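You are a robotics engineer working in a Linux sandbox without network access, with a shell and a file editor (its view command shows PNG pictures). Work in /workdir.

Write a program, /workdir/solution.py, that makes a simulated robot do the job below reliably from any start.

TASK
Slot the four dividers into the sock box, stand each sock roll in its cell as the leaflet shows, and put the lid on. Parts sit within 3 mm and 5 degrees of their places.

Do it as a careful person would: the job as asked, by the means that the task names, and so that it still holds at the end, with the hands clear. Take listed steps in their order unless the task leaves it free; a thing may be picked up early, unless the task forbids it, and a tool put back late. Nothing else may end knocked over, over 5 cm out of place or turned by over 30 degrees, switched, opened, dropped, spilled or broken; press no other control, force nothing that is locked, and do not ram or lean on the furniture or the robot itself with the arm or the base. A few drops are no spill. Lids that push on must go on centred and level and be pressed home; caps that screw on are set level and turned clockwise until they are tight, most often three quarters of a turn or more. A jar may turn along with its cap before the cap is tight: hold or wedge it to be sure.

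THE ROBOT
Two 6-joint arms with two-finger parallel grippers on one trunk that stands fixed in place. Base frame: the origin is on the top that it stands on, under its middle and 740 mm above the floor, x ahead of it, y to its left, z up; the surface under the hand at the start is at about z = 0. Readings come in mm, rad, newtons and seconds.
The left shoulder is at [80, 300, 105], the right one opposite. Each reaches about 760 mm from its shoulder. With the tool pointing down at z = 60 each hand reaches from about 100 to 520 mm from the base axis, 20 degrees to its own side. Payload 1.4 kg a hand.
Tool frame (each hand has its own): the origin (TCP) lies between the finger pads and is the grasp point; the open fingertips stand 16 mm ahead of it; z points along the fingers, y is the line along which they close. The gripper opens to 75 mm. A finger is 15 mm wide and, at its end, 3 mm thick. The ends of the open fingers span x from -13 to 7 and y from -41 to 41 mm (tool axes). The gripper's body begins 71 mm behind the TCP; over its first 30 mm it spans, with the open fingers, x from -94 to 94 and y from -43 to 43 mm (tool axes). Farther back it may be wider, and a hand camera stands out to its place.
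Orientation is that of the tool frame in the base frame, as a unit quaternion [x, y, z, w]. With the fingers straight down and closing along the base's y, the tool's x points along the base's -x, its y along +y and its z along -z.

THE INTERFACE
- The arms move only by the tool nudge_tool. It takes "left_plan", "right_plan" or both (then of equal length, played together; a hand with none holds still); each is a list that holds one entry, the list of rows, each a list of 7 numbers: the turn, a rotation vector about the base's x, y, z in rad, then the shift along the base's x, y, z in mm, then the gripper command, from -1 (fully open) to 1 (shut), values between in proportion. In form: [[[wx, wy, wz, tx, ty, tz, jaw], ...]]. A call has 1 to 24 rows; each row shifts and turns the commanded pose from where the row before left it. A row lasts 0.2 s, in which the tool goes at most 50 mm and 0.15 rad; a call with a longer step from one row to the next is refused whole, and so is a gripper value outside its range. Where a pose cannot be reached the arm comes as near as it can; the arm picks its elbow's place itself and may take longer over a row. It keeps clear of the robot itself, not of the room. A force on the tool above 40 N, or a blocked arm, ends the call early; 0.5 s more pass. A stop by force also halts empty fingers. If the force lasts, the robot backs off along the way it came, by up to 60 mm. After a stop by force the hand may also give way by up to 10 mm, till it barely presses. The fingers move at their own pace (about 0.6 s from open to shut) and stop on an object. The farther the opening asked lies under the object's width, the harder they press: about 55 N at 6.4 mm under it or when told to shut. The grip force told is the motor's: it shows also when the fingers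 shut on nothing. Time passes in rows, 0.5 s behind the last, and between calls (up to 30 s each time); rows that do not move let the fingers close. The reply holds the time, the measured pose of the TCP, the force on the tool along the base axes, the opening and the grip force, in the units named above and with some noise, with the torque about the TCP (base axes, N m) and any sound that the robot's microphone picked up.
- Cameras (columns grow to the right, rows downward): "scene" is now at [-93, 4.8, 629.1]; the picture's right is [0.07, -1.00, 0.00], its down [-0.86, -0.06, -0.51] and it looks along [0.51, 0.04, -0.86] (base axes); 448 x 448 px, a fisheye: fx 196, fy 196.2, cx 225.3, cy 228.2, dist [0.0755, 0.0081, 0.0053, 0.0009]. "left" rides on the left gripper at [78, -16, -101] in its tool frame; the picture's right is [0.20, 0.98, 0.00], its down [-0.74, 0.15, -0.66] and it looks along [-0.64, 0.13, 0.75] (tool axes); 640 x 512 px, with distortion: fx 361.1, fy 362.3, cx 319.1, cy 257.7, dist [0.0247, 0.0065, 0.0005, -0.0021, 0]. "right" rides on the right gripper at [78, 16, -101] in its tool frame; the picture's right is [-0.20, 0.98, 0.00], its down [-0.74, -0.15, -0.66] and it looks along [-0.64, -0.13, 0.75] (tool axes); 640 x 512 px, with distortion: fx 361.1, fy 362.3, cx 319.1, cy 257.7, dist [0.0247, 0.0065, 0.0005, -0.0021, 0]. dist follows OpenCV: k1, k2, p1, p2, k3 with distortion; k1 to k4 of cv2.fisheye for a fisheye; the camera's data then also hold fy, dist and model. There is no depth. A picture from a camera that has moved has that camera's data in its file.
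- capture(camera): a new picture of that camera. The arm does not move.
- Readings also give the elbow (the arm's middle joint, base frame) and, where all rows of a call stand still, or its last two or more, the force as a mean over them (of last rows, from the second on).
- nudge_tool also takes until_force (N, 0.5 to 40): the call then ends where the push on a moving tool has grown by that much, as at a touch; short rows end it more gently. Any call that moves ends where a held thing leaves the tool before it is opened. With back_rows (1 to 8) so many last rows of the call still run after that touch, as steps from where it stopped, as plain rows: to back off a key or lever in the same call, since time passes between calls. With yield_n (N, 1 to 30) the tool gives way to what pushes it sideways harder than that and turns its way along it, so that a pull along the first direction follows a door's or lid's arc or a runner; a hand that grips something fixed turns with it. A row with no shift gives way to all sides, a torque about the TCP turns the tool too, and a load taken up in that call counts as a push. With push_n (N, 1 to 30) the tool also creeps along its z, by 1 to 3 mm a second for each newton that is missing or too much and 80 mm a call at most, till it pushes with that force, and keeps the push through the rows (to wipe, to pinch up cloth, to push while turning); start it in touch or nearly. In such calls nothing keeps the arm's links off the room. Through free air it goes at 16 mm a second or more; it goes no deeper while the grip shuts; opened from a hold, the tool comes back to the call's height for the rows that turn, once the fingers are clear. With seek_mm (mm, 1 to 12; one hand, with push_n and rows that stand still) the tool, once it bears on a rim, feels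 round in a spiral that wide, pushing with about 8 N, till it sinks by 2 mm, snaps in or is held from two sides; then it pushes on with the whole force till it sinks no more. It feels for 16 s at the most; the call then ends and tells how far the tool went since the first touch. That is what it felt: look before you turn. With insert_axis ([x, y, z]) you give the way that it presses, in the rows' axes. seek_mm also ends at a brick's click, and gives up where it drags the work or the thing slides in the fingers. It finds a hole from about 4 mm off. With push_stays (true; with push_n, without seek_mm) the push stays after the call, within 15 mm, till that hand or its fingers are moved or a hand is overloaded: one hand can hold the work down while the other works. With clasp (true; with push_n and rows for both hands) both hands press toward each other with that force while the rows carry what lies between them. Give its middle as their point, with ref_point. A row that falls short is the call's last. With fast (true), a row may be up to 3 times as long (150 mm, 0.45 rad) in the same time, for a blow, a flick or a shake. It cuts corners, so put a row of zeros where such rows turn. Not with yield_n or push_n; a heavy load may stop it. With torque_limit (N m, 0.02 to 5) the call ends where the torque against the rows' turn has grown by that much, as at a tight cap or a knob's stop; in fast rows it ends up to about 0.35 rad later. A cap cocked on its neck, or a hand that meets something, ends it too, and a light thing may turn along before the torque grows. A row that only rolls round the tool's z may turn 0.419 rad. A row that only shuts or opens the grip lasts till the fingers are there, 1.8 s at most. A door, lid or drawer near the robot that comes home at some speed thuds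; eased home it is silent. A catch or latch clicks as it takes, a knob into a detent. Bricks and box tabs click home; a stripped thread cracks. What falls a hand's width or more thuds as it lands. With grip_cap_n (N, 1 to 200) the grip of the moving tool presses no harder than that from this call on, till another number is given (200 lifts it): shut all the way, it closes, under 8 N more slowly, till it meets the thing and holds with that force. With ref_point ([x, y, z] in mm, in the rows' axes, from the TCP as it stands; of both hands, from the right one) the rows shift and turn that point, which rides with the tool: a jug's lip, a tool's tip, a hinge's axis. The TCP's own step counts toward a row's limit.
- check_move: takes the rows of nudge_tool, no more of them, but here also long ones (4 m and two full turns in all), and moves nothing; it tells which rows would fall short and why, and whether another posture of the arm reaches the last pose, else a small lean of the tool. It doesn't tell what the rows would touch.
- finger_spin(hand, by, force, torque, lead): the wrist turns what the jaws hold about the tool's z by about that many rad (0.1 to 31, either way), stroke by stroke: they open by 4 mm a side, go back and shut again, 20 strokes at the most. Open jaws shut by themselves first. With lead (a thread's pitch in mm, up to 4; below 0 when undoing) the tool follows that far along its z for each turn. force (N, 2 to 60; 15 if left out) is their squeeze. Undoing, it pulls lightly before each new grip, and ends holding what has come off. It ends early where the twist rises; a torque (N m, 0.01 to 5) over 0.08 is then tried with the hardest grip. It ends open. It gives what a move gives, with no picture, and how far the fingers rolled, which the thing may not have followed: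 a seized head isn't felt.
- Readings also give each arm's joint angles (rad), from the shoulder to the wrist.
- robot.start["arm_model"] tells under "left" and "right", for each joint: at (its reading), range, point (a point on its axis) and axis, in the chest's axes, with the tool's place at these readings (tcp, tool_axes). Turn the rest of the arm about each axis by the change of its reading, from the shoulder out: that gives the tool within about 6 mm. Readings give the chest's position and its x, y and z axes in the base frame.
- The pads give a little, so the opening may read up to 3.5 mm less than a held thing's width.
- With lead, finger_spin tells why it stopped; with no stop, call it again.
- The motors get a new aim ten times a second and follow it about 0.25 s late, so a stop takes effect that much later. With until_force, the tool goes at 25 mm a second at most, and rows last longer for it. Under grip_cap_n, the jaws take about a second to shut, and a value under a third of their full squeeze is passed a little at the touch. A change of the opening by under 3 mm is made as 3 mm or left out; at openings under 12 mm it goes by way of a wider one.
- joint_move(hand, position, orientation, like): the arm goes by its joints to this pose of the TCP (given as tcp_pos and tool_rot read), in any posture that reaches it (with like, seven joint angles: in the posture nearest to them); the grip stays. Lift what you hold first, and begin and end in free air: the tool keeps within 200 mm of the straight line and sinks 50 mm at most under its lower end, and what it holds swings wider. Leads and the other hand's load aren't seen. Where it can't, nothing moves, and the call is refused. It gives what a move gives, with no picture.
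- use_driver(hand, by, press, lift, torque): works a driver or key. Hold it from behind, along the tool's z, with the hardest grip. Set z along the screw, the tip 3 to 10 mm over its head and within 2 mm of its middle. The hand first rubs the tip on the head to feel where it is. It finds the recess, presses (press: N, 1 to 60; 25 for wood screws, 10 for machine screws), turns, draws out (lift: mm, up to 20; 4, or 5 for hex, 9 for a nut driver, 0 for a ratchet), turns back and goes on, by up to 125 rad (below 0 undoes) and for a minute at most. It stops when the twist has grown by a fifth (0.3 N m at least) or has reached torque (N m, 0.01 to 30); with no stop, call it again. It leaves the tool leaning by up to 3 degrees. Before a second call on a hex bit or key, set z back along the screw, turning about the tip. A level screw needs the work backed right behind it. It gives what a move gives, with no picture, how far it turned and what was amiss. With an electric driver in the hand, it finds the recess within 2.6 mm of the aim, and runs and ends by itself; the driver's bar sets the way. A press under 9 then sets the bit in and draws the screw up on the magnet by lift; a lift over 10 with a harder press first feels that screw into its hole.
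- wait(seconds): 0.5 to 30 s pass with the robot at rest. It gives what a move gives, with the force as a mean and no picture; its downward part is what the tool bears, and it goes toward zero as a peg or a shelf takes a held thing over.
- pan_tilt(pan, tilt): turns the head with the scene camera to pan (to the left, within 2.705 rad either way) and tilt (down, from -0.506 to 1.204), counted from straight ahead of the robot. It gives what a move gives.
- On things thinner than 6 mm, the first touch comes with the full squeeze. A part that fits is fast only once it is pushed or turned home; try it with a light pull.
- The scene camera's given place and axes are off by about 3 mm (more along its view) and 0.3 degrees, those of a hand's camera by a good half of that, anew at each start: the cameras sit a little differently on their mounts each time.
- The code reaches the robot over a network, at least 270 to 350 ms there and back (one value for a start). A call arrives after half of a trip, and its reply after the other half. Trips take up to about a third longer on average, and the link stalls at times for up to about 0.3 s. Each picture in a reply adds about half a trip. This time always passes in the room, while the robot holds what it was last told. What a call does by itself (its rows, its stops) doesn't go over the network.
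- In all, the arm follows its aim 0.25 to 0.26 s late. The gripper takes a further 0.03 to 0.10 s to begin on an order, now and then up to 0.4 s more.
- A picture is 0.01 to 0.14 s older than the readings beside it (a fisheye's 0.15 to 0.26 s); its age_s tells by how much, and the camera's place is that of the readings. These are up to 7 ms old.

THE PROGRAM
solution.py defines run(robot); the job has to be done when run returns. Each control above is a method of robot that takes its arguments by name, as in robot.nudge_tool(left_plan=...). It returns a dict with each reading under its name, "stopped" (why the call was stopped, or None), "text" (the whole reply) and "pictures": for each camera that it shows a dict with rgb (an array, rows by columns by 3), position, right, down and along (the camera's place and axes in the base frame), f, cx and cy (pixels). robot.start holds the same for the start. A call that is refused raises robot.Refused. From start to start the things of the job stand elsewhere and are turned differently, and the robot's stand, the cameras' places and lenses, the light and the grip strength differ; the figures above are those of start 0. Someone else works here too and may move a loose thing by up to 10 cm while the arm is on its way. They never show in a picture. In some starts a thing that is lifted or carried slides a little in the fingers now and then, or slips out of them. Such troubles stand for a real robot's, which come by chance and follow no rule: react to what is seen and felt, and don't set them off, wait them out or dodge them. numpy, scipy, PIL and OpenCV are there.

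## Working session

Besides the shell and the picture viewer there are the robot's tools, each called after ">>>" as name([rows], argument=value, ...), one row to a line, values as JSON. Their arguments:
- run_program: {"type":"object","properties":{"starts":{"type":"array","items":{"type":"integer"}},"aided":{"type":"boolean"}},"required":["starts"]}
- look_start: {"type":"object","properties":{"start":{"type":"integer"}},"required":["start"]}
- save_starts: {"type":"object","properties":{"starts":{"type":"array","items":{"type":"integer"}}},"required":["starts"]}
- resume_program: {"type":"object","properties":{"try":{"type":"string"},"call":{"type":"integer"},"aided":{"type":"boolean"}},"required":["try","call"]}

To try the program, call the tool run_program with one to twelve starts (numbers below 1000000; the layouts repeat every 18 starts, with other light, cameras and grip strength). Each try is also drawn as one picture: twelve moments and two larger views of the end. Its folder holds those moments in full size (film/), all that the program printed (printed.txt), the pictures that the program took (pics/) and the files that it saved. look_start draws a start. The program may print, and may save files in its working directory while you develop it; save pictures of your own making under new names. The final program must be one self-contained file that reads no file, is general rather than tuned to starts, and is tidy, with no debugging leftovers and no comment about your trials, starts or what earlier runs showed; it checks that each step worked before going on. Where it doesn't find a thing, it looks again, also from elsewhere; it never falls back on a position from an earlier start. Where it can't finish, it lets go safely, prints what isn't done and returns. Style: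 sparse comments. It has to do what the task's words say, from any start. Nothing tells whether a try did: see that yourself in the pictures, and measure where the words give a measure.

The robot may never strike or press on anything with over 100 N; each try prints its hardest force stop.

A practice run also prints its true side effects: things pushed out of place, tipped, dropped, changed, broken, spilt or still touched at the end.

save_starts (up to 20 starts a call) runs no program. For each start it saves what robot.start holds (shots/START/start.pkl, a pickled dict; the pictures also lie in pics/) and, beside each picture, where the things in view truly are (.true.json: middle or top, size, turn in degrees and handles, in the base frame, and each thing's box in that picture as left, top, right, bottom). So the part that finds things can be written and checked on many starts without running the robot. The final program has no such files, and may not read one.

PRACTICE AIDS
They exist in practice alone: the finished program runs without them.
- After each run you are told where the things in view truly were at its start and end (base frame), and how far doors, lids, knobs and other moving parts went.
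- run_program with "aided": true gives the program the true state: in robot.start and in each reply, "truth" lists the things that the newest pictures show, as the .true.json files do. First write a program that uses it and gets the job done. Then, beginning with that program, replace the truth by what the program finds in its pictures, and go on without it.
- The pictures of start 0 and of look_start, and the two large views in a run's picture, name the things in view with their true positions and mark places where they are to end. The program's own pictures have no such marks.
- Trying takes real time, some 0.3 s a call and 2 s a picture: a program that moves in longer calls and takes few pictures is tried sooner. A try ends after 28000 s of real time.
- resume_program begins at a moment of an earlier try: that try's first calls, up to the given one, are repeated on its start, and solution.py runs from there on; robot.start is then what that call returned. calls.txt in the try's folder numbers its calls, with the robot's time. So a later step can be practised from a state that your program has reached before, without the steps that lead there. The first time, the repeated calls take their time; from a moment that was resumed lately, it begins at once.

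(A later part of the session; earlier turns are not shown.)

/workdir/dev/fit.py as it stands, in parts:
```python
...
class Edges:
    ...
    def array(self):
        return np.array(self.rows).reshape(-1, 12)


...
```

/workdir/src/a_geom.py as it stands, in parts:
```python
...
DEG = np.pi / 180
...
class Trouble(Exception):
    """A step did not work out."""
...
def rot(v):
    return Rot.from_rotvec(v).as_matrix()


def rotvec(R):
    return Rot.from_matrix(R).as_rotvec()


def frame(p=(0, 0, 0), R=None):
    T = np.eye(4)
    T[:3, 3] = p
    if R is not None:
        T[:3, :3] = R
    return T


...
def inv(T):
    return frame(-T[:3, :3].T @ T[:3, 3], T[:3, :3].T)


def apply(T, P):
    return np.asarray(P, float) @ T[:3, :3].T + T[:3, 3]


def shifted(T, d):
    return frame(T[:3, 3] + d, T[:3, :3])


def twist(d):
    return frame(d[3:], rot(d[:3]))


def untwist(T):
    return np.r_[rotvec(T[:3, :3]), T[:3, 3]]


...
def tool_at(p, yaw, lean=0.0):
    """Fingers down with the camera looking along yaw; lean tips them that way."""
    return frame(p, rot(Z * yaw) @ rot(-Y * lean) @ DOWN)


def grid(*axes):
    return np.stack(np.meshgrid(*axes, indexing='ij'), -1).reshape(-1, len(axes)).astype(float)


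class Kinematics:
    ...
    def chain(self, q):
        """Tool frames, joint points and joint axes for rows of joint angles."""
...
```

View /workdir/pics/m.png

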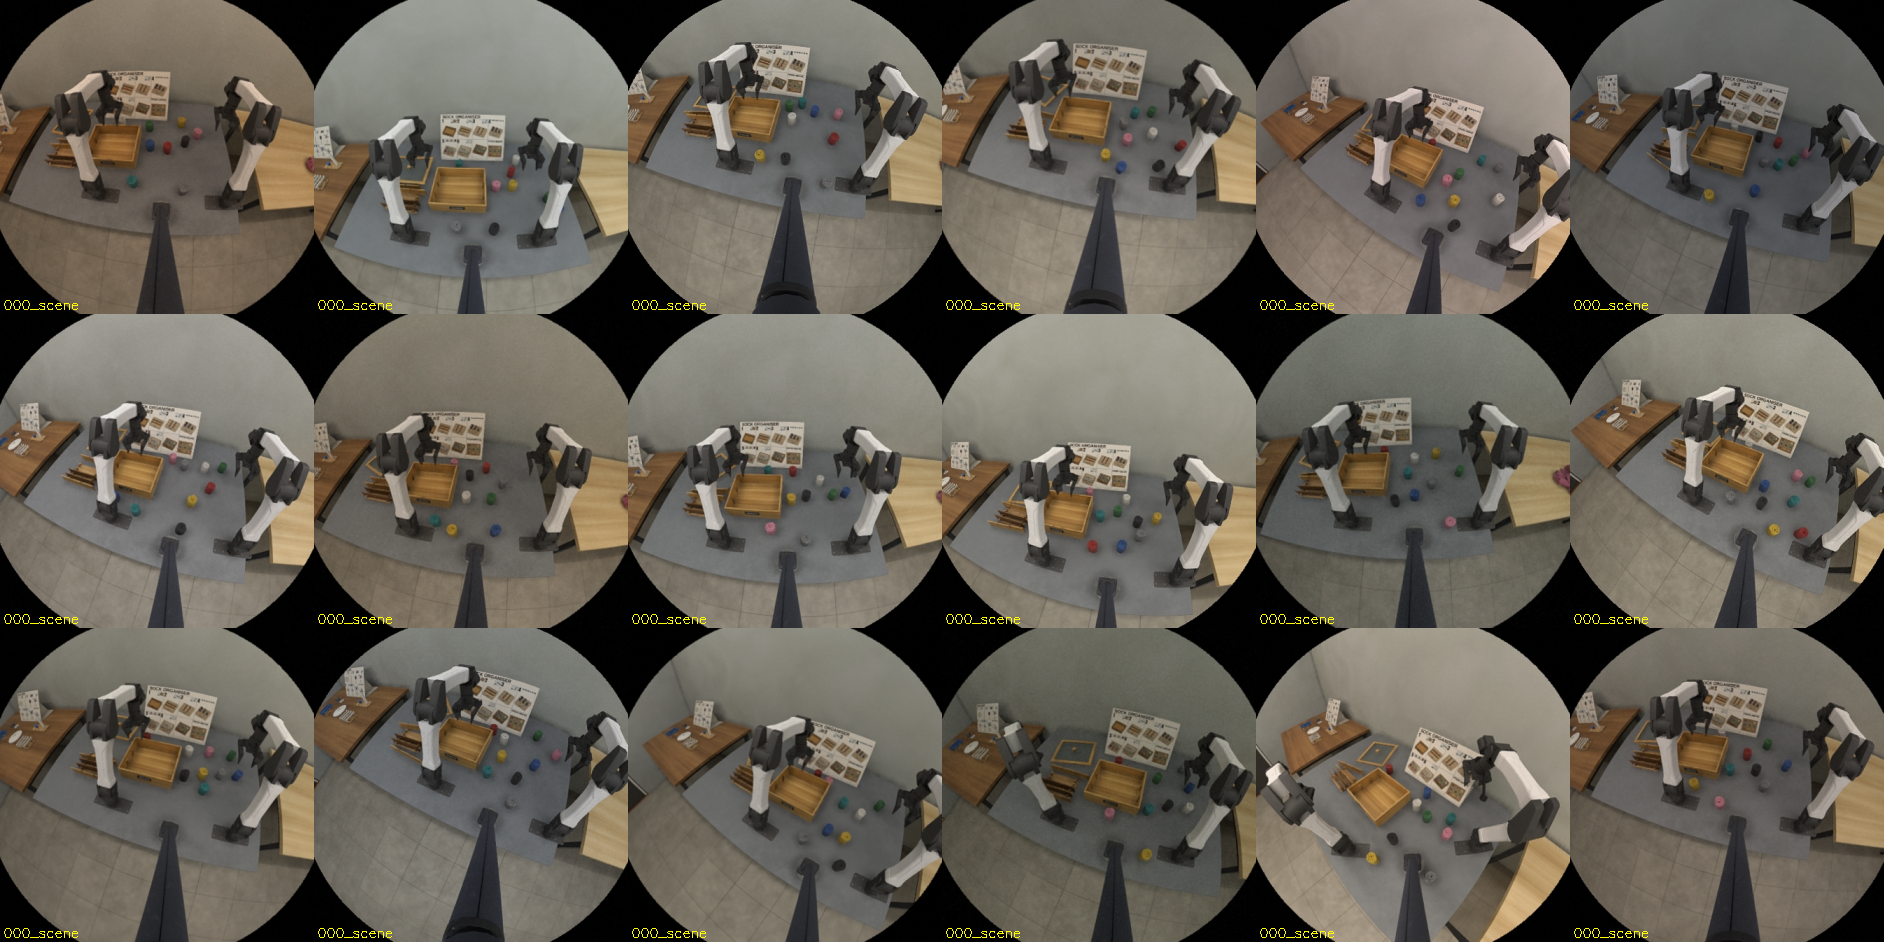

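```bash
cd /workdir && cat > src/b_arm.py <<'E'


# ---------------------------------------------------------------- arms

class Solid:
    """A block about the frame T, widened by a radius."""

    def __init__(self, T, half, radius=0.0):
        self.back, self.half, self.radius = inv(T), np.array(half, float), radius

    def gap(self, P):
        d = np.abs(apply(self.back, P)) - self.half
        a, b, c = np.moveaxis(d, -1, 0)
        flat = np.hypot(np.maximum(a, 0), np.maximum(b, 0)) + np.minimum(np.maximum(a, b), 0) - self.radius
        return np.hypot(np.maximum(flat, 0), np.maximum(c, 0)) + np.minimum(np.maximum(flat, c), 0)


def post(p, radius, height):
    return Solid(frame([p[0], p[1], 0]), [0, 0, height], radius)


def hand_balls(width, side):
    """Rows of x, y, z and radius that fill the hand, in the tool frame."""
    finger = np.array([[6.5, 1.5, 14.5, 1.5], [-2.5, 1.5, 14.5, 1.5], [5.5, 2.5, 2, 2.5], [-11, 2.5, 2, 2.5], [4, 3.8, -12, 3.8],
                       [-9, 3.8, -12, 3.8], [-22, 3.8, -12, 3.8], [1, 7, -26, 7], [-15, 7, -26, 7], [-30, 7, -28, 7],
                       [-2, 12, -45, 12], [-22, 12, -45, 12], [-42, 12, -48, 12], [-4, 14, -62, 14], [-48, 14, -62, 14]])
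    finger[:, 1] += width / 2
    body = np.c_[grid([-78, -52, -26, 0], [-30, 0, 30], [-86]), np.full(12, 17)]
    return np.r_[finger, finger * [1, -1, 1, 1], body, [[78, -16 * side, -101, 22], [45, -10 * side, -112, 16]]]


class Arm:
    def __init__(self, robot, name, chest):
        self.robot, self.name, self.side = robot, name, 1 if name == 'left' else -1
        self.kin = Kinematics(robot.start['arm_model'][name], chest)
        self.read(robot.start)
        self.aim, self.opening = self.q.copy(), 75.0
        self.lag = np.array([[-7, -10, -4, -4, -8, -15], [7, 8, 12, 4, 8, 15]]) / 1000
        self.load = np.zeros((0, 4))
        self.bias = np.zeros(12)

    def read(self, reply):
        self.reply = reply
        self.q = np.array(reply[self.name + '_joint angles'])[Kinematics.JOINTS]
        self.width = reply[self.name + '_width']
        self.force = np.array(reply[self.name + '_wrist_force'])

    def pose(self, q=None):
        return self.kin.pose((self.q if q is None else q) + self.bias[:6]) @ twist(self.bias[6:12])

    def solve(self, goals):
        return self.kin.solve(np.asarray(goals) @ inv(twist(self.bias[6:12]))) - self.bias[:6]

    def clearance(self, q, solids, width=None, load=None):
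        """Least gap between the arm with its load and the solids or the table, for rows of joint angles."""
        T, P, _ = self.kin.chain(np.nan_to_num(q) + self.bias[:6])
        T = T @ twist(self.bias[6:12])
        balls = np.r_[hand_balls(self.opening if width is None else width, self.side), self.load if load is None else load]
        hand = np.einsum('nij,kj->nki', T[:, :3, :3], balls[:, :3]) + T[:, None, :3, 3]
        links = np.stack([P[:, 5], P[:, 4]] + [P[:, j] + s * (P[:, j - 1] - P[:, j]) for j in (3, 2) for s in (0, 0.25, 0.5, 0.75)], 1)
        points, radii = np.concatenate([hand, links], 1), np.r_[balls[:, 3], np.full(links.shape[1], 45)]
        gap = np.minimum((points[..., 2] - radii).min(1), (post(self.kin.base, 62, 150).gap(hand) - balls[:, 3]).min(1))
        for solid in solids:
            gap = np.minimum(gap, (solid.gap(points) - radii).min(1))
        return gap

    def send(self, aims, rest=0, **options):
        """Plays rows of aimed joint angles, then rests."""
        T = self.kin.chain([self.aim, *aims])[0]
        jaw = float(1 - self.opening / 37.5)
        rows = [[*map(float, rotvec(b[:3, :3] @ a[:3, :3].T)), *map(float, (b - a)[:3, 3]), jaw] for a, b in zip(T, T[1:])]
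        rows += [[0.0] * 6 + [jaw]] * rest
        for i in range(0, len(rows), 24):
            self.read(self.robot.nudge_tool(**{self.name + '_plan': [rows[i:i + 24]]}, **options))
            if self.reply['stopped'] or 'out of reach' in self.reply['text']:
                self.aim = self.q - self.lag.mean(0)
                raise Trouble(f"{self.name} arm stopped: {self.reply['stopped'] or 'out of reach'}")
        if len(aims):
            self.aim = np.array(aims[-1])

    def steps(self, a, b, pace):
        """Joint angles from a to b, so close that the tool goes about pace mm from one to the next."""
        T = self.kin.chain(np.linspace(a, b, 9))[0]
        way = np.linalg.norm(np.diff(T[:, :3, 3], axis=0), axis=1).max()
        turn = np.linalg.norm(rotvec(T[1:, :3, :3] @ T[:-1, :3, :3].transpose(0, 2, 1)), axis=1).max()
        return np.linspace(a, b, 1 + max(1, int(np.ceil(8 * max(way, 310 * turn) / pace))))[1:]

    def follow(self, path, pace=40.0, rest=2, learn=True):
        """Follows joint angles, aiming past each by what friction holds the joint back."""
        aims, at, aim, way = [], self.q.copy(), self.aim, np.zeros(6)
        for q in path:
            go = np.abs(q - at) > 0.0008
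            way = np.where(go, np.sign(q - at), way)
            new = np.where(go, q - np.where(way > 0, *self.lag), aim)
            aims += list(self.steps(aim, new, pace))
            at, aim = np.where(go, q, at), new
        self.send(aims, rest)
        if learn:
            miss = np.clip(self.q - self.aim - np.where(way > 0, *self.lag), -0.01, 0.01) * (way != 0)
            self.lag += miss * np.array([np.where(way > 0, 1, 0.3), np.where(way > 0, 0.3, 1)])
E
cat > dev/rec.py <<'E'
import pickle as _pickle, os as _os, time as _time


class Recorder:
    def __init__(self, robot):
        self._robot, self._n = robot, 0
        self.start = robot.start
        self._f = open('rec.pkl', 'wb')
        self._put('start', {}, robot.start)

    def _put(self, name, kw, r):
        r = dict(r)
        r['pictures'] = {c: {k: v for k, v in p.items() if k != 'rgb'} for c, p in (r.get('pictures') or {}).items()}
        _pickle.dump((self._n, name, kw, r), self._f)
        self._f.flush()

    def note(self, what, **kw):
        _pickle.dump((self._n, 'note', dict(what=what, **kw), {}), self._f)
        self._f.flush()

    def __getattr__(self, name):
        f = getattr(self._robot, name)
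        if not callable(f) or isinstance(f, type):
            return f

        def call(**kw):
            self._n += 1
            r = f(**kw)
            self._put(name, kw, r)
            return r
        return call
E
cat > dev/x1.py <<'E'

def run(robot):
    np.set_printoptions(precision=1, suppress=True, linewidth=170)
    try:
        print('read', len(open('/workdir/src/a_geom.py').read()), _os.getcwd())
    except Exception as e: print('no read', e)
    robot = Recorder(robot)
    a = Arm(robot, 'left', np.array([0, 0, 105.]))
    q0 = a.solve(tool_at([300, 200, 140], -60 * DEG, 5 * DEG))[0]
    a.follow([q0]); print('err', (a.q - q0) * 1e3, a.lag * 1e3)
    c = a.aim.copy()
    sg = np.array([1, -1, 1, 1, 1, 1.])
    for d in list(range(2, 32, 2)) + list(range(28, -32, -2)) + list(range(-28, 10, 2)):
        a.send([c + sg * d / 1e3], 1)
        print(d, sg * (a.q - c) * 1e3)
    rng = np.random.default_rng(0)
    for k in range(8):
        q0 = a.solve(tool_at([rng.uniform(250, 360), rng.uniform(150, 350), rng.uniform(110, 140)], rng.uniform(-80, 30) * DEG, rng.uniform(5, 20) * DEG))[0]
        for i in range(4):
            a.follow([q0]); print(k, i, 'err', (a.q - q0) * 1e3, untwist(inv(a.pose(q0)) @ a.pose())[3:], (a.lag * 1e3).ravel())
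    T = a.pose(q0)
    r = robot.joint_move(hand='left', position=[float(x) for x in T[:3, 3] + [0, 30, 0]], orientation=[float(x) for x in Rot.from_matrix(T[:3, :3]).as_quat()])
    a.read(r); print(r['text']); q1 = a.solve(shifted(T, [0, 30, 0]))[0]; print((a.q - q1) * 1e3)
    a.aim = q1
    for d in (30, -30):
        a.send([q1 + sg * d / 1e3], 2); print(d, (a.q - a.aim) * 1e3)
E
cat src/a_geom.py src/b_arm.py dev/rec.py dev/x1.py > solution.py
```

```text
(no output)
```

>>> run_program(starts=[1], aided=true)

```text
start 1: the program ran to its end; ended at 140 s after 100 calls; force stops 0; side effects: none; picture: runs/009_start1/film.png
truly, at the start (base frame, mm): long divider middle [324.0, 433.0, 24.0], turned -89.0 degrees; short divider middle [194.0, 390.0, 32.0], turned -90.0 degrees; long divider middle [296.0, 390.0, 32.0], turned -90.0 degrees; short divider middle [228.0, 390.0, 32.0], turned -90.0 degrees; black sock roll middle [116.0, -93.0, 32.0], turned 47.0 degrees; grey sock roll middle [119.0, 73.0, 32.0], turned 40.0 degrees; white sock roll middle [563.0, -268.0, 32.0], turned 83.0 degrees; blue sock roll middle [194.0, -439.0, 32.0], turned -82.0 degrees; green sock roll middle [276.0, -404.0, 32.0], turned 30.0 degrees; teal sock roll middle [507.0, 100.0, 32.0], turned 170.0 degrees; red sock roll middle [455.0, -216.0, 32.0], turned -162.0 degrees; yellow sock roll middle [357.0, -210.0, 32.0], turned 72.0 degrees; pink sock roll middle [349.0, -117.0, 32.0], turned -59.0 degrees; sock box lid middle [481.0, 429.0, 18.0], turned -91.0 degrees; sock box middle [325.0, 80.0, 40.0], turned -90.0 degrees; leaflet middle [678.0, 22.0, 133.0], turned -90.0 degrees
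truly, at the end (base frame, mm): long divider middle [324.0, 433.0, 24.0], turned -89.0 degrees; short divider middle [194.0, 390.0, 32.0], turned -90.0 degrees; long divider middle [296.0, 390.0, 32.0], turned -90.0 degrees; short divider middle [228.0, 390.0, 32.0], turned -90.0 degrees; black sock roll middle [116.0, -93.0, 32.0], turned 47.0 degrees; grey sock roll middle [119.0, 73.0, 32.0], turned 40.0 degrees; white sock roll middle [563.0, -268.0, 32.0], turned 83.0 degrees; blue sock roll middle [194.0, -439.0, 32.0], turned -82.0 degrees; green sock roll middle [276.0, -404.0, 32.0], turned 30.0 degrees; teal sock roll middle [507.0, 100.0, 32.0], turned 170.0 degrees; red sock roll middle [455.0, -216.0, 32.0], turned -162.0 degrees; yellow sock roll middle [357.0, -210.0, 32.0], turned 72.0 degrees; pink sock roll middle [349.0, -117.0, 32.0], turned -59.0 degrees; sock box lid middle [481.0, 429.0, 18.0], turned -91.0 degrees; sock box middle [325.0, 80.0, 40.0], turned -90.0 degrees; leaflet middle [678.0, 22.0, 133.0], turned -90.0 degrees
 err [-0.9 -4.5  7.8 -1.2 -0.8  0.3] [1.7 0.7 0.7] [ -1.7  -1.5   0.   -1.5 -10.8 -14.2  -0.7  -1.4  -1.4   8.2   4.2   8. ]
5 0 err [ 0.5 -0.7 -3.4  0.8  3.  -0.4] [-0.7  0.5 -0.9] [ -1.6  -2.2  -1.   -0.7  -9.9 -14.3  -0.2  -1.6  -4.8   8.4   7.2   7.6]
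5 1 err [-1.5  3.3 -5.4 -1.2 -1.  -0.4] [-1.6  0.7 -0.4] [ -1.6  -2.2  -6.4  -1.1 -10.2 -14.3  -0.2  -1.6  -6.4   7.2   6.3   7.6]
5 2 err [ 0.5  3.3  3.6  0.8  1.  -2.4] [ 1.3 -0.1  1.4] [ -1.1  -1.3  -2.8  -0.2  -9.2 -14.3  -0.    1.7  -5.3   7.5   6.6   7.6]
5 3 err [ 1.5  1.3  3.6 -1.2 -1.   1.6] [ 0.6 -0.7  1.1] [ -1.1  -0.9  -1.7  -0.6  -9.5 -12.7  -0.    3.   -1.7   6.3   5.6   8.1]
6 0 err [ 3.8 -4.4  5.   1.9  2.2 -0. ] [ 1.9 -0.2 -0.2] [  2.8  -5.2  -0.2  -0.   -7.3 -12.8   1.1   1.7   3.3   8.2   6.2   8.1]
6 1 err [ 3.8  2.6 -2.  -0.1  1.2  3. ] [-0.3 -1.1  0.2] [  3.9  -2.6  -0.8  -0.   -7.  -12.8   5.    2.5   1.3   8.1   7.4   8.1]
6 2 err [-5.2  0.6 -2.  -0.1 -0.8 -0. ] [-0.9  1.1 -0.2] [  2.4  -2.4  -2.8  -0.   -7.2 -12.8  -0.2   3.1   0.7   8.1   6.6   8. ]
6 3 err [-2.2 -3.4  5.  -4.1 -0.8 -0. ] [0.3 0.5 0.4] [  0.2  -2.4   2.3  -0.   -7.2 -12.8  -0.9   3.1   2.3   8.1   6.6   8. ]
7 0 err [-2.  -0.5 -6.3 -5.4 -3.   3.7] [-2.5 -1.7 -1.3] [ -0.4  -2.6  -4.1  -5.4 -10.2  -9.1  -2.9   2.6   0.3   6.5   5.7   9.1]
7 1 err [-2.  -5.5  3.7 -1.4  4.  -2.3] [-0.1  1.4 -0.2] [-2.4 -2.6 -0.4 -6.9 -6.2 -9.8 -3.5  2.6  1.4  6.1  6.9  6.8]
7 2 err [ 3.  -0.5  1.7  0.6  0.   1.7] [ 0.9 -0.3  0.1] [ 0.6 -3.1  0.1 -6.3 -6.2 -8.2 -2.6  2.4  3.1  6.2  6.9  7.3]
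7 3 err [ 0.   1.5 -3.3  1.6 -5.  -0.3] [ 0.  -0.9 -0.6] [ 0.6 -3.1 -0.9 -6.3 -6.2 -8.3 -2.6  2.4 -0.2  6.2  6.9  6.9]
t: 137.4
left_tcp_pos: [283.1, 277.8, 137.0]
left_tool_rot: [-0.208, 0.974, 0.022, 0.085]
left_wrist_force: [3.9, -0.4, 3.0]
left_wrist_torque: [0.04, 0.04, 0.06]
left_width: 75.0
left_grip_force: 0.1
left_joint angles: [0.073, -0.175, 0.0, 1.918, 1.244, 1.66, 0.487]
left_elbow: [34.0, 301.9, 365.2]
right_tcp_pos: [399.7, -297.1, 130.6]
right_tool_rot: [0.004, 1.0, 0.004, 0.004]
right_wrist_force: [-0.7, 0.4, -0.3]
right_wrist_torque: [-0.01, 0.02, 0.01]
right_width: 75.0
right_grip_force: 0.2
right_joint angles: [0.003, 0.433, 0.0, 1.271, 1.429, 1.562, 0.012]
right_elbow: [191.0, -300.0, 345.1]
chest position: [0.1, -0.2, 104.9]
chest axes: [[1.0, 0.0, 0.0], [0.0, 1.0, 0.0], [0.0, 0.0, 1.0]]
head pan, tilt: [0.033, 0.766]
[-1.6  2.2 -5.3 10.1  7.3 22. ]
30 [ -1.6   1.2  -2.3  -6.9  -6.7 -13. ]
-30 [ 2.4 -2.8  3.7  7.1 12.3  8. ]
```

```bash
cd /workdir; head -95 runs/009_start1/printed.txt; tail -5 runs/009_start1/calls.txt
```

```text
read 5527 /workdir/runs/009_start1
err [ 1.4 -4.4  1.5  6.  -5.3 -7.2] [[ -5.6 -11.3  -2.5  -2.2  -9.6 -17.2]
 [  7.4   3.6  12.4  10.    2.7   7.8]]
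2 [-3.6  0.4 -1.5 10.   2.7  7.8]
4 [ 1.4  3.4  4.5 10.   3.7  7.8]
6 [3.4 7.4 7.5 8.  3.7 7.8]
8 [6.4 8.4 7.5 8.  3.7 7.8]
10 [ 4.4 10.4 11.5  8.   3.7  7.8]
12 [10.4 10.4  9.5 10.   5.7  9.8]
14 [10.4 12.4  9.5 10.   5.7  9.8]
16 [10.4 14.4 12.5 10.   5.7  9.8]
18 [11.4 19.4 18.5 10.   5.7  9.8]
20 [18.4 19.4 19.5 12.  14.7 12.8]
22 [18.4 20.4 19.5 14.  14.7 14.8]
24 [18.4 20.4 21.5 19.  14.7 14.8]
26 [18.4 22.4 21.5 21.  14.7 14.8]
28 [20.4 29.4 25.5 22.  14.7 16.8]
30 [27.4 27.4 26.5 26.  23.7 23.8]
28 [27.4 27.4 26.5 26.  23.7 23.8]
26 [24.4 27.4 26.5 24.  23.7 23.8]
24 [22.4 26.4 25.5 24.  23.7 21.8]
22 [22.4 20.4 21.5 24.  23.7 21.8]
20 [18.4 17.4 18.5 24.  23.7 21.8]
18 [15.4 15.4 16.5 24.  21.7 21.8]
16 [17.4 15.4 16.5 21.  21.7 21.8]
14 [17.4 15.4 16.5 21.  21.7 21.8]
12 [15.4 10.4 11.5 21.  21.7 21.8]
10 [11.4 12.4 11.5 15.  17.7 17.8]
8 [11.4  8.4  7.5 15.  17.7 17.8]
6 [ 6.4  5.4  4.5 12.   9.7 14.8]
4 [ 3.4  5.4  4.5 12.   7.7 10.8]
2 [ 3.4  1.4  0.5 12.   7.7 10.8]
0 [-1.6  0.4 -1.5  5.   3.7  7.8]
-2 [-1.6 -1.6 -1.5  5.   2.7  7.8]
-4 [-0.6 -1.6 -1.5  5.   2.7  7.8]
-6 [-1.6 -5.6 -4.5  5.   2.7  7.8]
-8 [-5.6 -5.6 -6.5 -2.  -3.3  3.8]
-10 [-8.6 -5.6 -6.5 -2.  -3.3  0.8]
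-12 [-8.6 -6.6 -8.5 -2.  -3.3  0.8]
-14 [-10.6 -10.6  -9.5  -5.   -3.3  -1.2]
-16 [-14.6 -10.6  -9.5 -12.   -8.3  -3.2]
-18 [-15.6 -12.6 -11.5 -12.   -8.3  -4.2]
-20 [-15.6 -19.6 -18.5 -12.   -8.3  -4.2]
-22 [-22.6 -22.6 -23.5 -12.  -17.3 -10.2]
-24 [-24.6 -26.6 -25.5 -12.  -17.3 -11.2]
-26 [-26.6 -26.6 -25.5 -19.  -22.3 -20.2]
-28 [-26.6 -27.6 -29.5 -21.  -22.3 -20.2]
-30 [-28.6 -29.6 -30.5 -21.  -22.3 -20.2]
-28 [-26.6 -29.6 -30.5 -21.  -22.3 -20.2]
-26 [-24.6 -26.6 -23.5 -23.  -22.3 -20.2]
-24 [-22.6 -24.6 -20.5 -23.  -22.3 -20.2]
-22 [-24.6 -19.6 -18.5 -23.  -22.3 -20.2]
-20 [-21.6 -20.6 -18.5 -23.  -20.3 -20.2]
-18 [-21.6 -19.6 -18.5 -21.  -20.3 -20.2]
-16 [-19.6 -15.6 -13.5 -21.  -20.3 -20.2]
-14 [-14.6 -15.6 -13.5 -21.  -18.3 -20.2]
-12 [-14.6 -13.6 -13.5 -21.  -18.3 -20.2]
-10 [-14.6 -10.6  -9.5 -14.  -20.3 -18.2]
-8 [-10.6 -10.6  -9.5 -12.  -18.3 -17.2]
-6 [-10.6  -5.6  -4.5 -12.  -18.3 -17.2]
-4 [-0.6 -5.6 -4.5 -9.  -8.3 -8.2]
-2 [-1.6 -1.6 -2.5 -9.  -8.3 -8.2]
0 [-0.6  3.4  4.5 -9.  -8.3 -8.2]
2 [-1.6  1.4  2.5 -2.  -8.3 -8.2]
4 [ 1.4  3.4  4.5 -2.  -6.3 -4.2]
6 [ 1.4  7.4  5.5 -2.  -6.3 -4.2]
8 [ 8.4  7.4  5.5  1.   2.7 -1.2]
0 0 err [-5.8 -0.2 -1.8 -2.2  4.9  1.4] [ 1.3  2.1 -1. ] [ -7.4 -11.4  -4.3  -2.9  -8.1 -16.7   1.6   3.4  11.9   7.7   7.6   9.2]
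0 1 err [ 5.2 -0.2  0.2 -1.2 -0.1 -3.6] [-1.3 -0.4  0.4] [ -2.1 -11.4  -4.1  -4.1  -8.1 -17.8   3.2   3.4  12.    7.4   7.5   5.7]
0 2 err [-3.8 -0.2  0.2 -1.2 -2.1  7.4] [ 0.4  0.3 -0.2] [ -3.3 -11.4  -4.1  -5.3  -8.1 -10.4  -0.6   3.4  12.    7.    7.5   7.9]
0 3 err [ 0.2 -0.2  0.2  0.8 -0.1  0.4] [ 0.1 -0.3 -0. ] [ -3.  -11.4  -4.1  -4.6  -8.2 -10.2  -0.5   3.4  12.    7.2   7.5   8.3]
1 0 err [  6.9   1.3 -14.9   3.3   3.8   1.6] [-4.1 -0.7 -2.6] [ -1.  -11.   -7.1  -3.6  -4.4  -8.6   6.4   4.7   2.   10.5   8.6   8.8]
1 1 err [-1.1 -0.7  4.1 -3.7 -0.2  0.6] [0.4 0.2 0.8] [ -1.3 -11.2  -3.   -4.7  -4.4  -8.5   5.3   4.    3.2   6.8   8.5   9.4]
1 2 err [ 1.9 -2.7 -3.9 -1.7 -5.2  0.6] [-2.1 -1.1 -1.3] [  0.6 -11.2  -4.2  -6.5  -4.4  -8.5   5.9   4.   -0.7   6.2   8.5   9.4]
1 3 err [-7.1  6.3  4.1 -1.7 -1.2 -1.4] [1.7 1.8 2.4] [-1.5 -4.9 -0.1 -8.2 -5.6 -8.5 -1.2  5.9  0.5  5.7  8.1  9.4]
2 0 err [ 2.2  3.6 -1.8  7.2 -0.1  2.5] [ 0.5 -1.5  0.6] [ 0.7 -1.2 -0.6 -1.  -5.7 -7.7 -0.6  7.  -1.3  7.9  8.  11.9]
2 1 err [ 2.2 -3.4 -1.8  3.2 -0.1  0.5] [-0.6 -0.9 -1.3] [ 1.4 -2.2 -2.5 -0.  -5.7 -7.5  1.7  3.7 -1.9 11.1  8.  12.5]
2 2 err [-0.8 -3.4  7.2 -8.8 -0.1  0.5] [0.1 0.4 0.8] [ 1.1 -5.6  4.7 -2.7 -5.7 -7.5  0.9  2.6  0.3  2.3  8.  12.5]
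2 3 err [ 0.2  0.6  1.2 -5.8 -2.1  0.5] [-0.9  0.6  0.7] [ 1.1 -4.9  5.1 -8.5 -5.7 -7.5  0.9  2.8  1.5  0.5  8.  12.5]
3 0 err [-2.9  2.1 -9.1  5.1 -2.4 -2.7] [-0.8  1.  -1.8] [ 0.3 -4.3 -4.1 -3.4 -8.1 -8.4 -2.   4.9 -1.3  2.1  7.3  9.7]
3 1 err [ 1.1 -4.9  2.9  4.1  1.6 -0.7] [ 1.1 -1.3 -0.4] [ 1.3 -5.8 -1.2 -2.1 -6.5 -9.1 -1.7 -0.  -0.4  6.2  7.7  9.5]
3 2 err [ 1.1  5.1 -0.1  4.1 -2.4 -0.7] [ 0.2 -1.   0.9] [ 1.6 -0.7 -1.3 -0.9 -7.2 -9.1 -0.7  1.5 -0.6 10.3  5.3  9.5]
3 3 err [ 1.1  0.1 -0.1 -1.9  1.6 -0.7] [-0.3  0.5  0. ] [ 2.  -0.7 -1.3 -1.5 -5.6 -9.1  0.4  1.6 -0.6  8.4  5.8  9.5]
4 0 err [-2.9 -2.5  4.8 -0.2 -1.8 -3.7] [1.1 1.  0.5] [ -0.9  -3.2   0.2  -1.5  -7.4 -12.8  -0.5   0.8   4.3   8.2   5.3   8.4]
4 1 err [-0.9  2.5 -6.2 -0.2 -1.8 -1.7] [-1.6 -0.6 -0.7] [ -1.8  -0.6  -1.6  -1.5  -9.2 -14.5  -0.7   1.6  -1.9   8.2   4.7   7.9]
4 2 err [ 0.1  1.5 -6.2 -0.2 -0.8  0.3] [-1.6 -0.8 -1. ] [ -1.7  -0.2  -7.8  -1.5 -10.  -14.2  -0.7   3.1  -3.7   8.2   4.5   8. ]
4 3 err [-0.9 -4.5  7.8 -1.2 -0.8  0.3] [1.7 0.7 0.7] [ -1.7  -1.5   0.   -1.5 -10.8 -14.2  -0.7  -1.4  -1.4   8.2   4.2   8. ]
5 0 err [ 0.5 -0.7 -3.4  0.8  3.  -0.4] [-0.7  0.5 -0.9] [ -1.6  -2.2  -1.   -0.7  -9.9 -14.3  -0.2  -1.6  -4.8   8.4   7.2   7.6]
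5 1 err [-1.5  3.3 -5.4 -1.2 -1.  -0.4] [-1.6  0.7 -0.4] [ -1.6  -2.2  -6.4  -1.1 -10.2 -14.3  -0.2  -1.6  -6.4   7.2   6.3   7.6]
5 2 err [ 0.5  3.3  3.6  0.8  1.  -2.4] [ 1.3 -0.1  1.4] [ -1.1  -1.3  -2.8  -0.2  -9.2 -14.3  -0.    1.7  -5.3   7.5   6.6   7.6]
5 3 err [ 1.5  1.3  3.6 -1.2 -1.   1.6] [ 0.6 -0.7  1.1] [ -1.1  -0.9  -1.7  -0.6  -9.5 -12.7  -0.    3.   -1.7   6.3   5.6   8.1]
6 0 err [ 3.8 -4.4  5.   1.9  2.2 -0. ] [ 1.9 -0.2 -0.2] [  2.8  -5.2  -0.2  -0.   -7.3 -12.8   1.1   1.7   3.3   8.2   6.2   8.1]
6 1 err [ 3.8  2.6 -2.  -0.1  1.2  3. ] [-0.3 -1.1  0.2] [  3.9  -2.6  -0.8  -0.   -7.  -12.8   5.    2.5   1.3   8.1   7.4   8.1]
6 2 err [-5.2  0.6 -2.  -0.1 -0.8 -0. ] [-0.9  1.1 -0.2] [  2.4  -2.4  -2.8  -0.   -7.2 -12.8  -0.2   3.1   0.7   8.1   6.6   8. ]
6 3 err [-2.2 -3.4  5.  -4.1 -0.8 -0. ] [0.3 0.5 0.4] [  0.2  -2.4   2.3  -0.   -7.2 -12.8  -0.9   3.1   2.3   8.1   6.6   8. ]
96 134.8 s nudge_tool
97 136.3 s nudge_tool
98 137.4 s joint_move
99 138.8 s nudge_tool
100 140.2 s nudge_tool
```

```bash
cd /workdir && cat > dev/x1.py <<'E'

def run(robot):
    np.set_printoptions(precision=1, suppress=True, linewidth=200)
    robot = Recorder(robot)
    a = Arm(robot, 'left', np.array([0, 0, 105.]))
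    T0 = tool_at([300, 200, 140], -60 * DEG, 5 * DEG)
    q0 = a.solve(T0)[0]
    a.send(list(a.steps(a.aim, q0, 40)), 2)
    def show(tag, T):
        E = a.pose()
        print(tag, 'pos', np.array(a.reply['left_tcp_pos']) - T0[:3, 3], 'err', E[:3, 3] - T[:3, 3], 'rot', rotvec(E[:3, :3] @ T[:3, :3].T) * 1e3, 'q', (a.q - q0) * 1e3, 'lag', (a.q - a.aim) * 1e3)
    for i in range(4):
        a.send([], 1); show('still', T0)
    for ax in (X, Y, Z):
        for d in list(np.arange(0.5, 5.1, 0.5)) + list(np.arange(4.5, -0.1, -0.5)):
            T = shifted(T0, ax * d)
            a.send(a.solve(T), 1); show('%s %.1f' % (ax, d), T)
    for d in list(np.arange(3, 31, 3)) + list(np.arange(27, -1, -3)):
        T = frame(T0[:3, 3], rot(Z * d / 1e3) @ T0[:3, :3])
        a.send(a.solve(T), 1); show('yaw %.1f' % d, T)
E
cat src/a_geom.py src/b_arm.py dev/rec.py dev/x1.py > solution.py
```

```text
(no output)
```

>>> run_program(starts=[1])

```text
start 1: the program ran to its end; ended at 108 s after 85 calls; force stops 0; side effects: none; picture: runs/010_start1/film.png
truly, at the start (base frame, mm): long divider middle [324.0, 433.0, 24.0], turned -89.0 degrees; short divider middle [194.0, 390.0, 32.0], turned -90.0 degrees; long divider middle [296.0, 390.0, 32.0], turned -90.0 degrees; short divider middle [228.0, 390.0, 32.0], turned -90.0 degrees; black sock roll middle [116.0, -93.0, 32.0], turned 47.0 degrees; grey sock roll middle [119.0, 73.0, 32.0], turned 40.0 degrees; white sock roll middle [563.0, -268.0, 32.0], turned 83.0 degrees; blue sock roll middle [194.0, -439.0, 32.0], turned -82.0 degrees; green sock roll middle [276.0, -404.0, 32.0], turned 30.0 degrees; teal sock roll middle [507.0, 100.0, 32.0], turned 170.0 degrees; red sock roll middle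 [455.0, -216.0, 32.0], turned -162.0 degrees; yellow sock roll middle [357.0, -210.0, 32.0], turned 72.0 degrees; pink sock roll middle [349.0, -117.0, 32.0], turned -59.0 degrees; sock box lid middle [481.0, 429.0, 18.0], turned -91.0 degrees; sock box middle [325.0, 80.0, 40.0], turned -90.0 degrees; leaflet middle [678.0, 22.0, 133.0], turned -90.0 degrees
truly, at the end (base frame, mm): long divider middle [324.0, 433.0, 24.0], turned -89.0 degrees; short divider middle [194.0, 390.0, 32.0], turned -90.0 degrees; long divider middle [296.0, 390.0, 32.0], turned -90.0 degrees; short divider middle [228.0, 390.0, 32.0], turned -90.0 degrees; black sock roll middle [116.0, -93.0, 32.0], turned 47.0 degrees; grey sock roll middle [119.0, 73.0, 32.0], turned 40.0 degrees; white sock roll middle [563.0, -268.0, 32.0], turned 83.0 degrees; blue sock roll middle [194.0, -439.0, 32.0], turned -82.0 degrees; green sock roll middle [276.0, -404.0, 32.0], turned 30.0 degrees; teal sock roll middle [507.0, 100.0, 32.0], turned 170.0 degrees; red sock roll middle [455.0, -216.0, 32.0], turned -162.0 degrees; yellow sock roll middle [357.0, -210.0, 32.0], turned 72.0 degrees; pink sock roll middle [349.0, -117.0, 32.0], turned -59.0 degrees; sock box lid middle [481.0, 429.0, 18.0], turned -91.0 degrees; sock box middle [325.0, 80.0, 40.0], turned -90.0 degrees; leaflet middle [678.0, 22.0, 133.0], turned -90.0 degrees
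  2.7  1.8] lag [ 0.1 -1.8 -0.1  6.4  2.1 -6.4]
yaw 12.0 pos [-0.6  0.9  0.2] err [-0.6  0.9  0.6] rot [ 3.2  0.8 -9.4] q [-0.6 -1.4 -0.5  4.   2.7  1.8] lag [ 0.4 -2.   0.1  4.5  1.9 -9.1]
yaw 15.0 pos [-0.6  0.9  0.1] err [-0.6  0.9  0.6] rot [  3.2   0.8 -12.4] q [-0.6 -1.4 -0.5  4.   2.7  1.8] lag [  0.7  -2.1   0.2   4.6   1.7 -11.9]
yaw 18.0 pos [-0.6  1.8  0.2] err [-0.2  2.   0.1] rot [ 3.9  2.9 -7.4] q [-5.6  0.6 -0.5  4.   2.7  4.8] lag [ -4.1  -0.3   0.4   4.7   1.5 -11.6]
yaw 21.0 pos [-0.6  1.8  0.2] err [-0.2  2.   0.1] rot [  3.9   2.9 -10.4] q [-5.6  0.6 -0.5  4.   2.7  4.8] lag [ -3.8  -0.4   0.5   4.9   1.3 -14.3]
yaw 24.0 pos [-0.7  1.6  0.3] err [-0.4  1.5  0.1] rot [  3.8   3.  -13.4] q [-3.6  0.6 -0.5  4.   2.7  6.8] lag [ -1.6  -0.6   0.7   5.    1.1 -15.1]
yaw 27.0 pos [-0.9  1.4  0.3] err [-0.7  1.3  0.1] rot [ 3.5  3.5 -9.4] q [-3.6  0.6 -0.5  4.   2.7 13.8] lag [ -1.3  -0.7   0.8   5.1   0.9 -10.8]
yaw 30.0 pos [-0.9  1.4  0.3] err [-0.7  1.3  0.1] rot [  3.5   3.5 -12.4] q [-3.6  0.6 -0.5  4.   2.7 13.8] lag [ -1.   -0.9   0.9   5.3   0.7 -13.5]
yaw 27.0 pos [-0.9  1.4  0.3] err [-0.7  1.3  0.1] rot [ 3.5  3.5 -9.4] q [-3.6  0.6 -0.5  4.   2.7 13.8] lag [ -1.3  -0.7   0.8   5.1   0.9 -10.8]
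yaw 24.0 pos [-0.9  1.4  0.3] err [-0.7  1.3  0.1] rot [ 3.5  3.5 -6.4] q [-3.6  0.6 -0.5  4.   2.7 13.8] lag [-1.6 -0.6  0.7  5.   1.1 -8.1]
yaw 21.0 pos [-0.6  1.2  0.3] err [-0.7  1.3  0.1] rot [ 3.5  3.5 -3.4] q [-3.6  0.6 -0.5  4.   2.7 13.8] lag [-1.8 -0.4  0.5  4.9  1.3 -5.3]
yaw 18.0 pos [-0.6  1.2  0.3] err [-0.7  1.3  0.1] rot [ 3.5  3.5 -0.4] q [-3.6  0.6 -0.5  4.   2.7 13.8] lag [-2.1 -0.3  0.4  4.7  1.5 -2.6]
yaw 15.0 pos [-0.6  1.2  0.3] err [-0.7  1.3  0.1] rot [3.5 3.5 2.6] q [-3.6  0.6 -0.5  4.   2.7 13.8] lag [-2.3 -0.1  0.2  4.6  1.7  0.1]
yaw 12.0 pos [-0.5  1.2  0.3] err [-0.7  1.3  0.1] rot [3.6 3.5 5.6] q [-3.6  0.6 -0.5  4.   2.7 13.8] lag [-2.6  0.   0.1  4.5  1.9  2.9]
yaw 9.0 pos [-0.2  0.8  0.2] err [-0.4  0.7  0.1] rot [3.6 3.3 4.6] q [-1.6  2.6 -2.5  4.   2.7 11.8] lag [-0.9  2.2 -2.1  4.4  2.1  3.6]
yaw 6.0 pos [-0.1  0.8  0.2] err [-0.4  0.7  0.1] rot [3.7 3.3 7.6] q [-1.6  2.6 -2.5  4.   2.7 11.8] lag [-1.1  2.3 -2.2  4.2  2.3  6.3]
yaw 3.0 pos [-0.1  0.7  0.3] err [-0.4  0.7  0.1] rot [ 3.7  3.3 10.6] q [-1.6  2.6 -2.5  4.   2.7 11.8] lag [-1.4  2.4 -2.4  4.1  2.5  9.1]
yaw 0.0 pos [-0.2  0.9  0.3] err [-0.4  0.7  0.6] rot [ 2.8  1.5 13.6] q [-1.6  0.6 -2.5  4.   2.7 11.8] lag [-1.6  0.6 -2.5  4.   2.7 11.8]
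```

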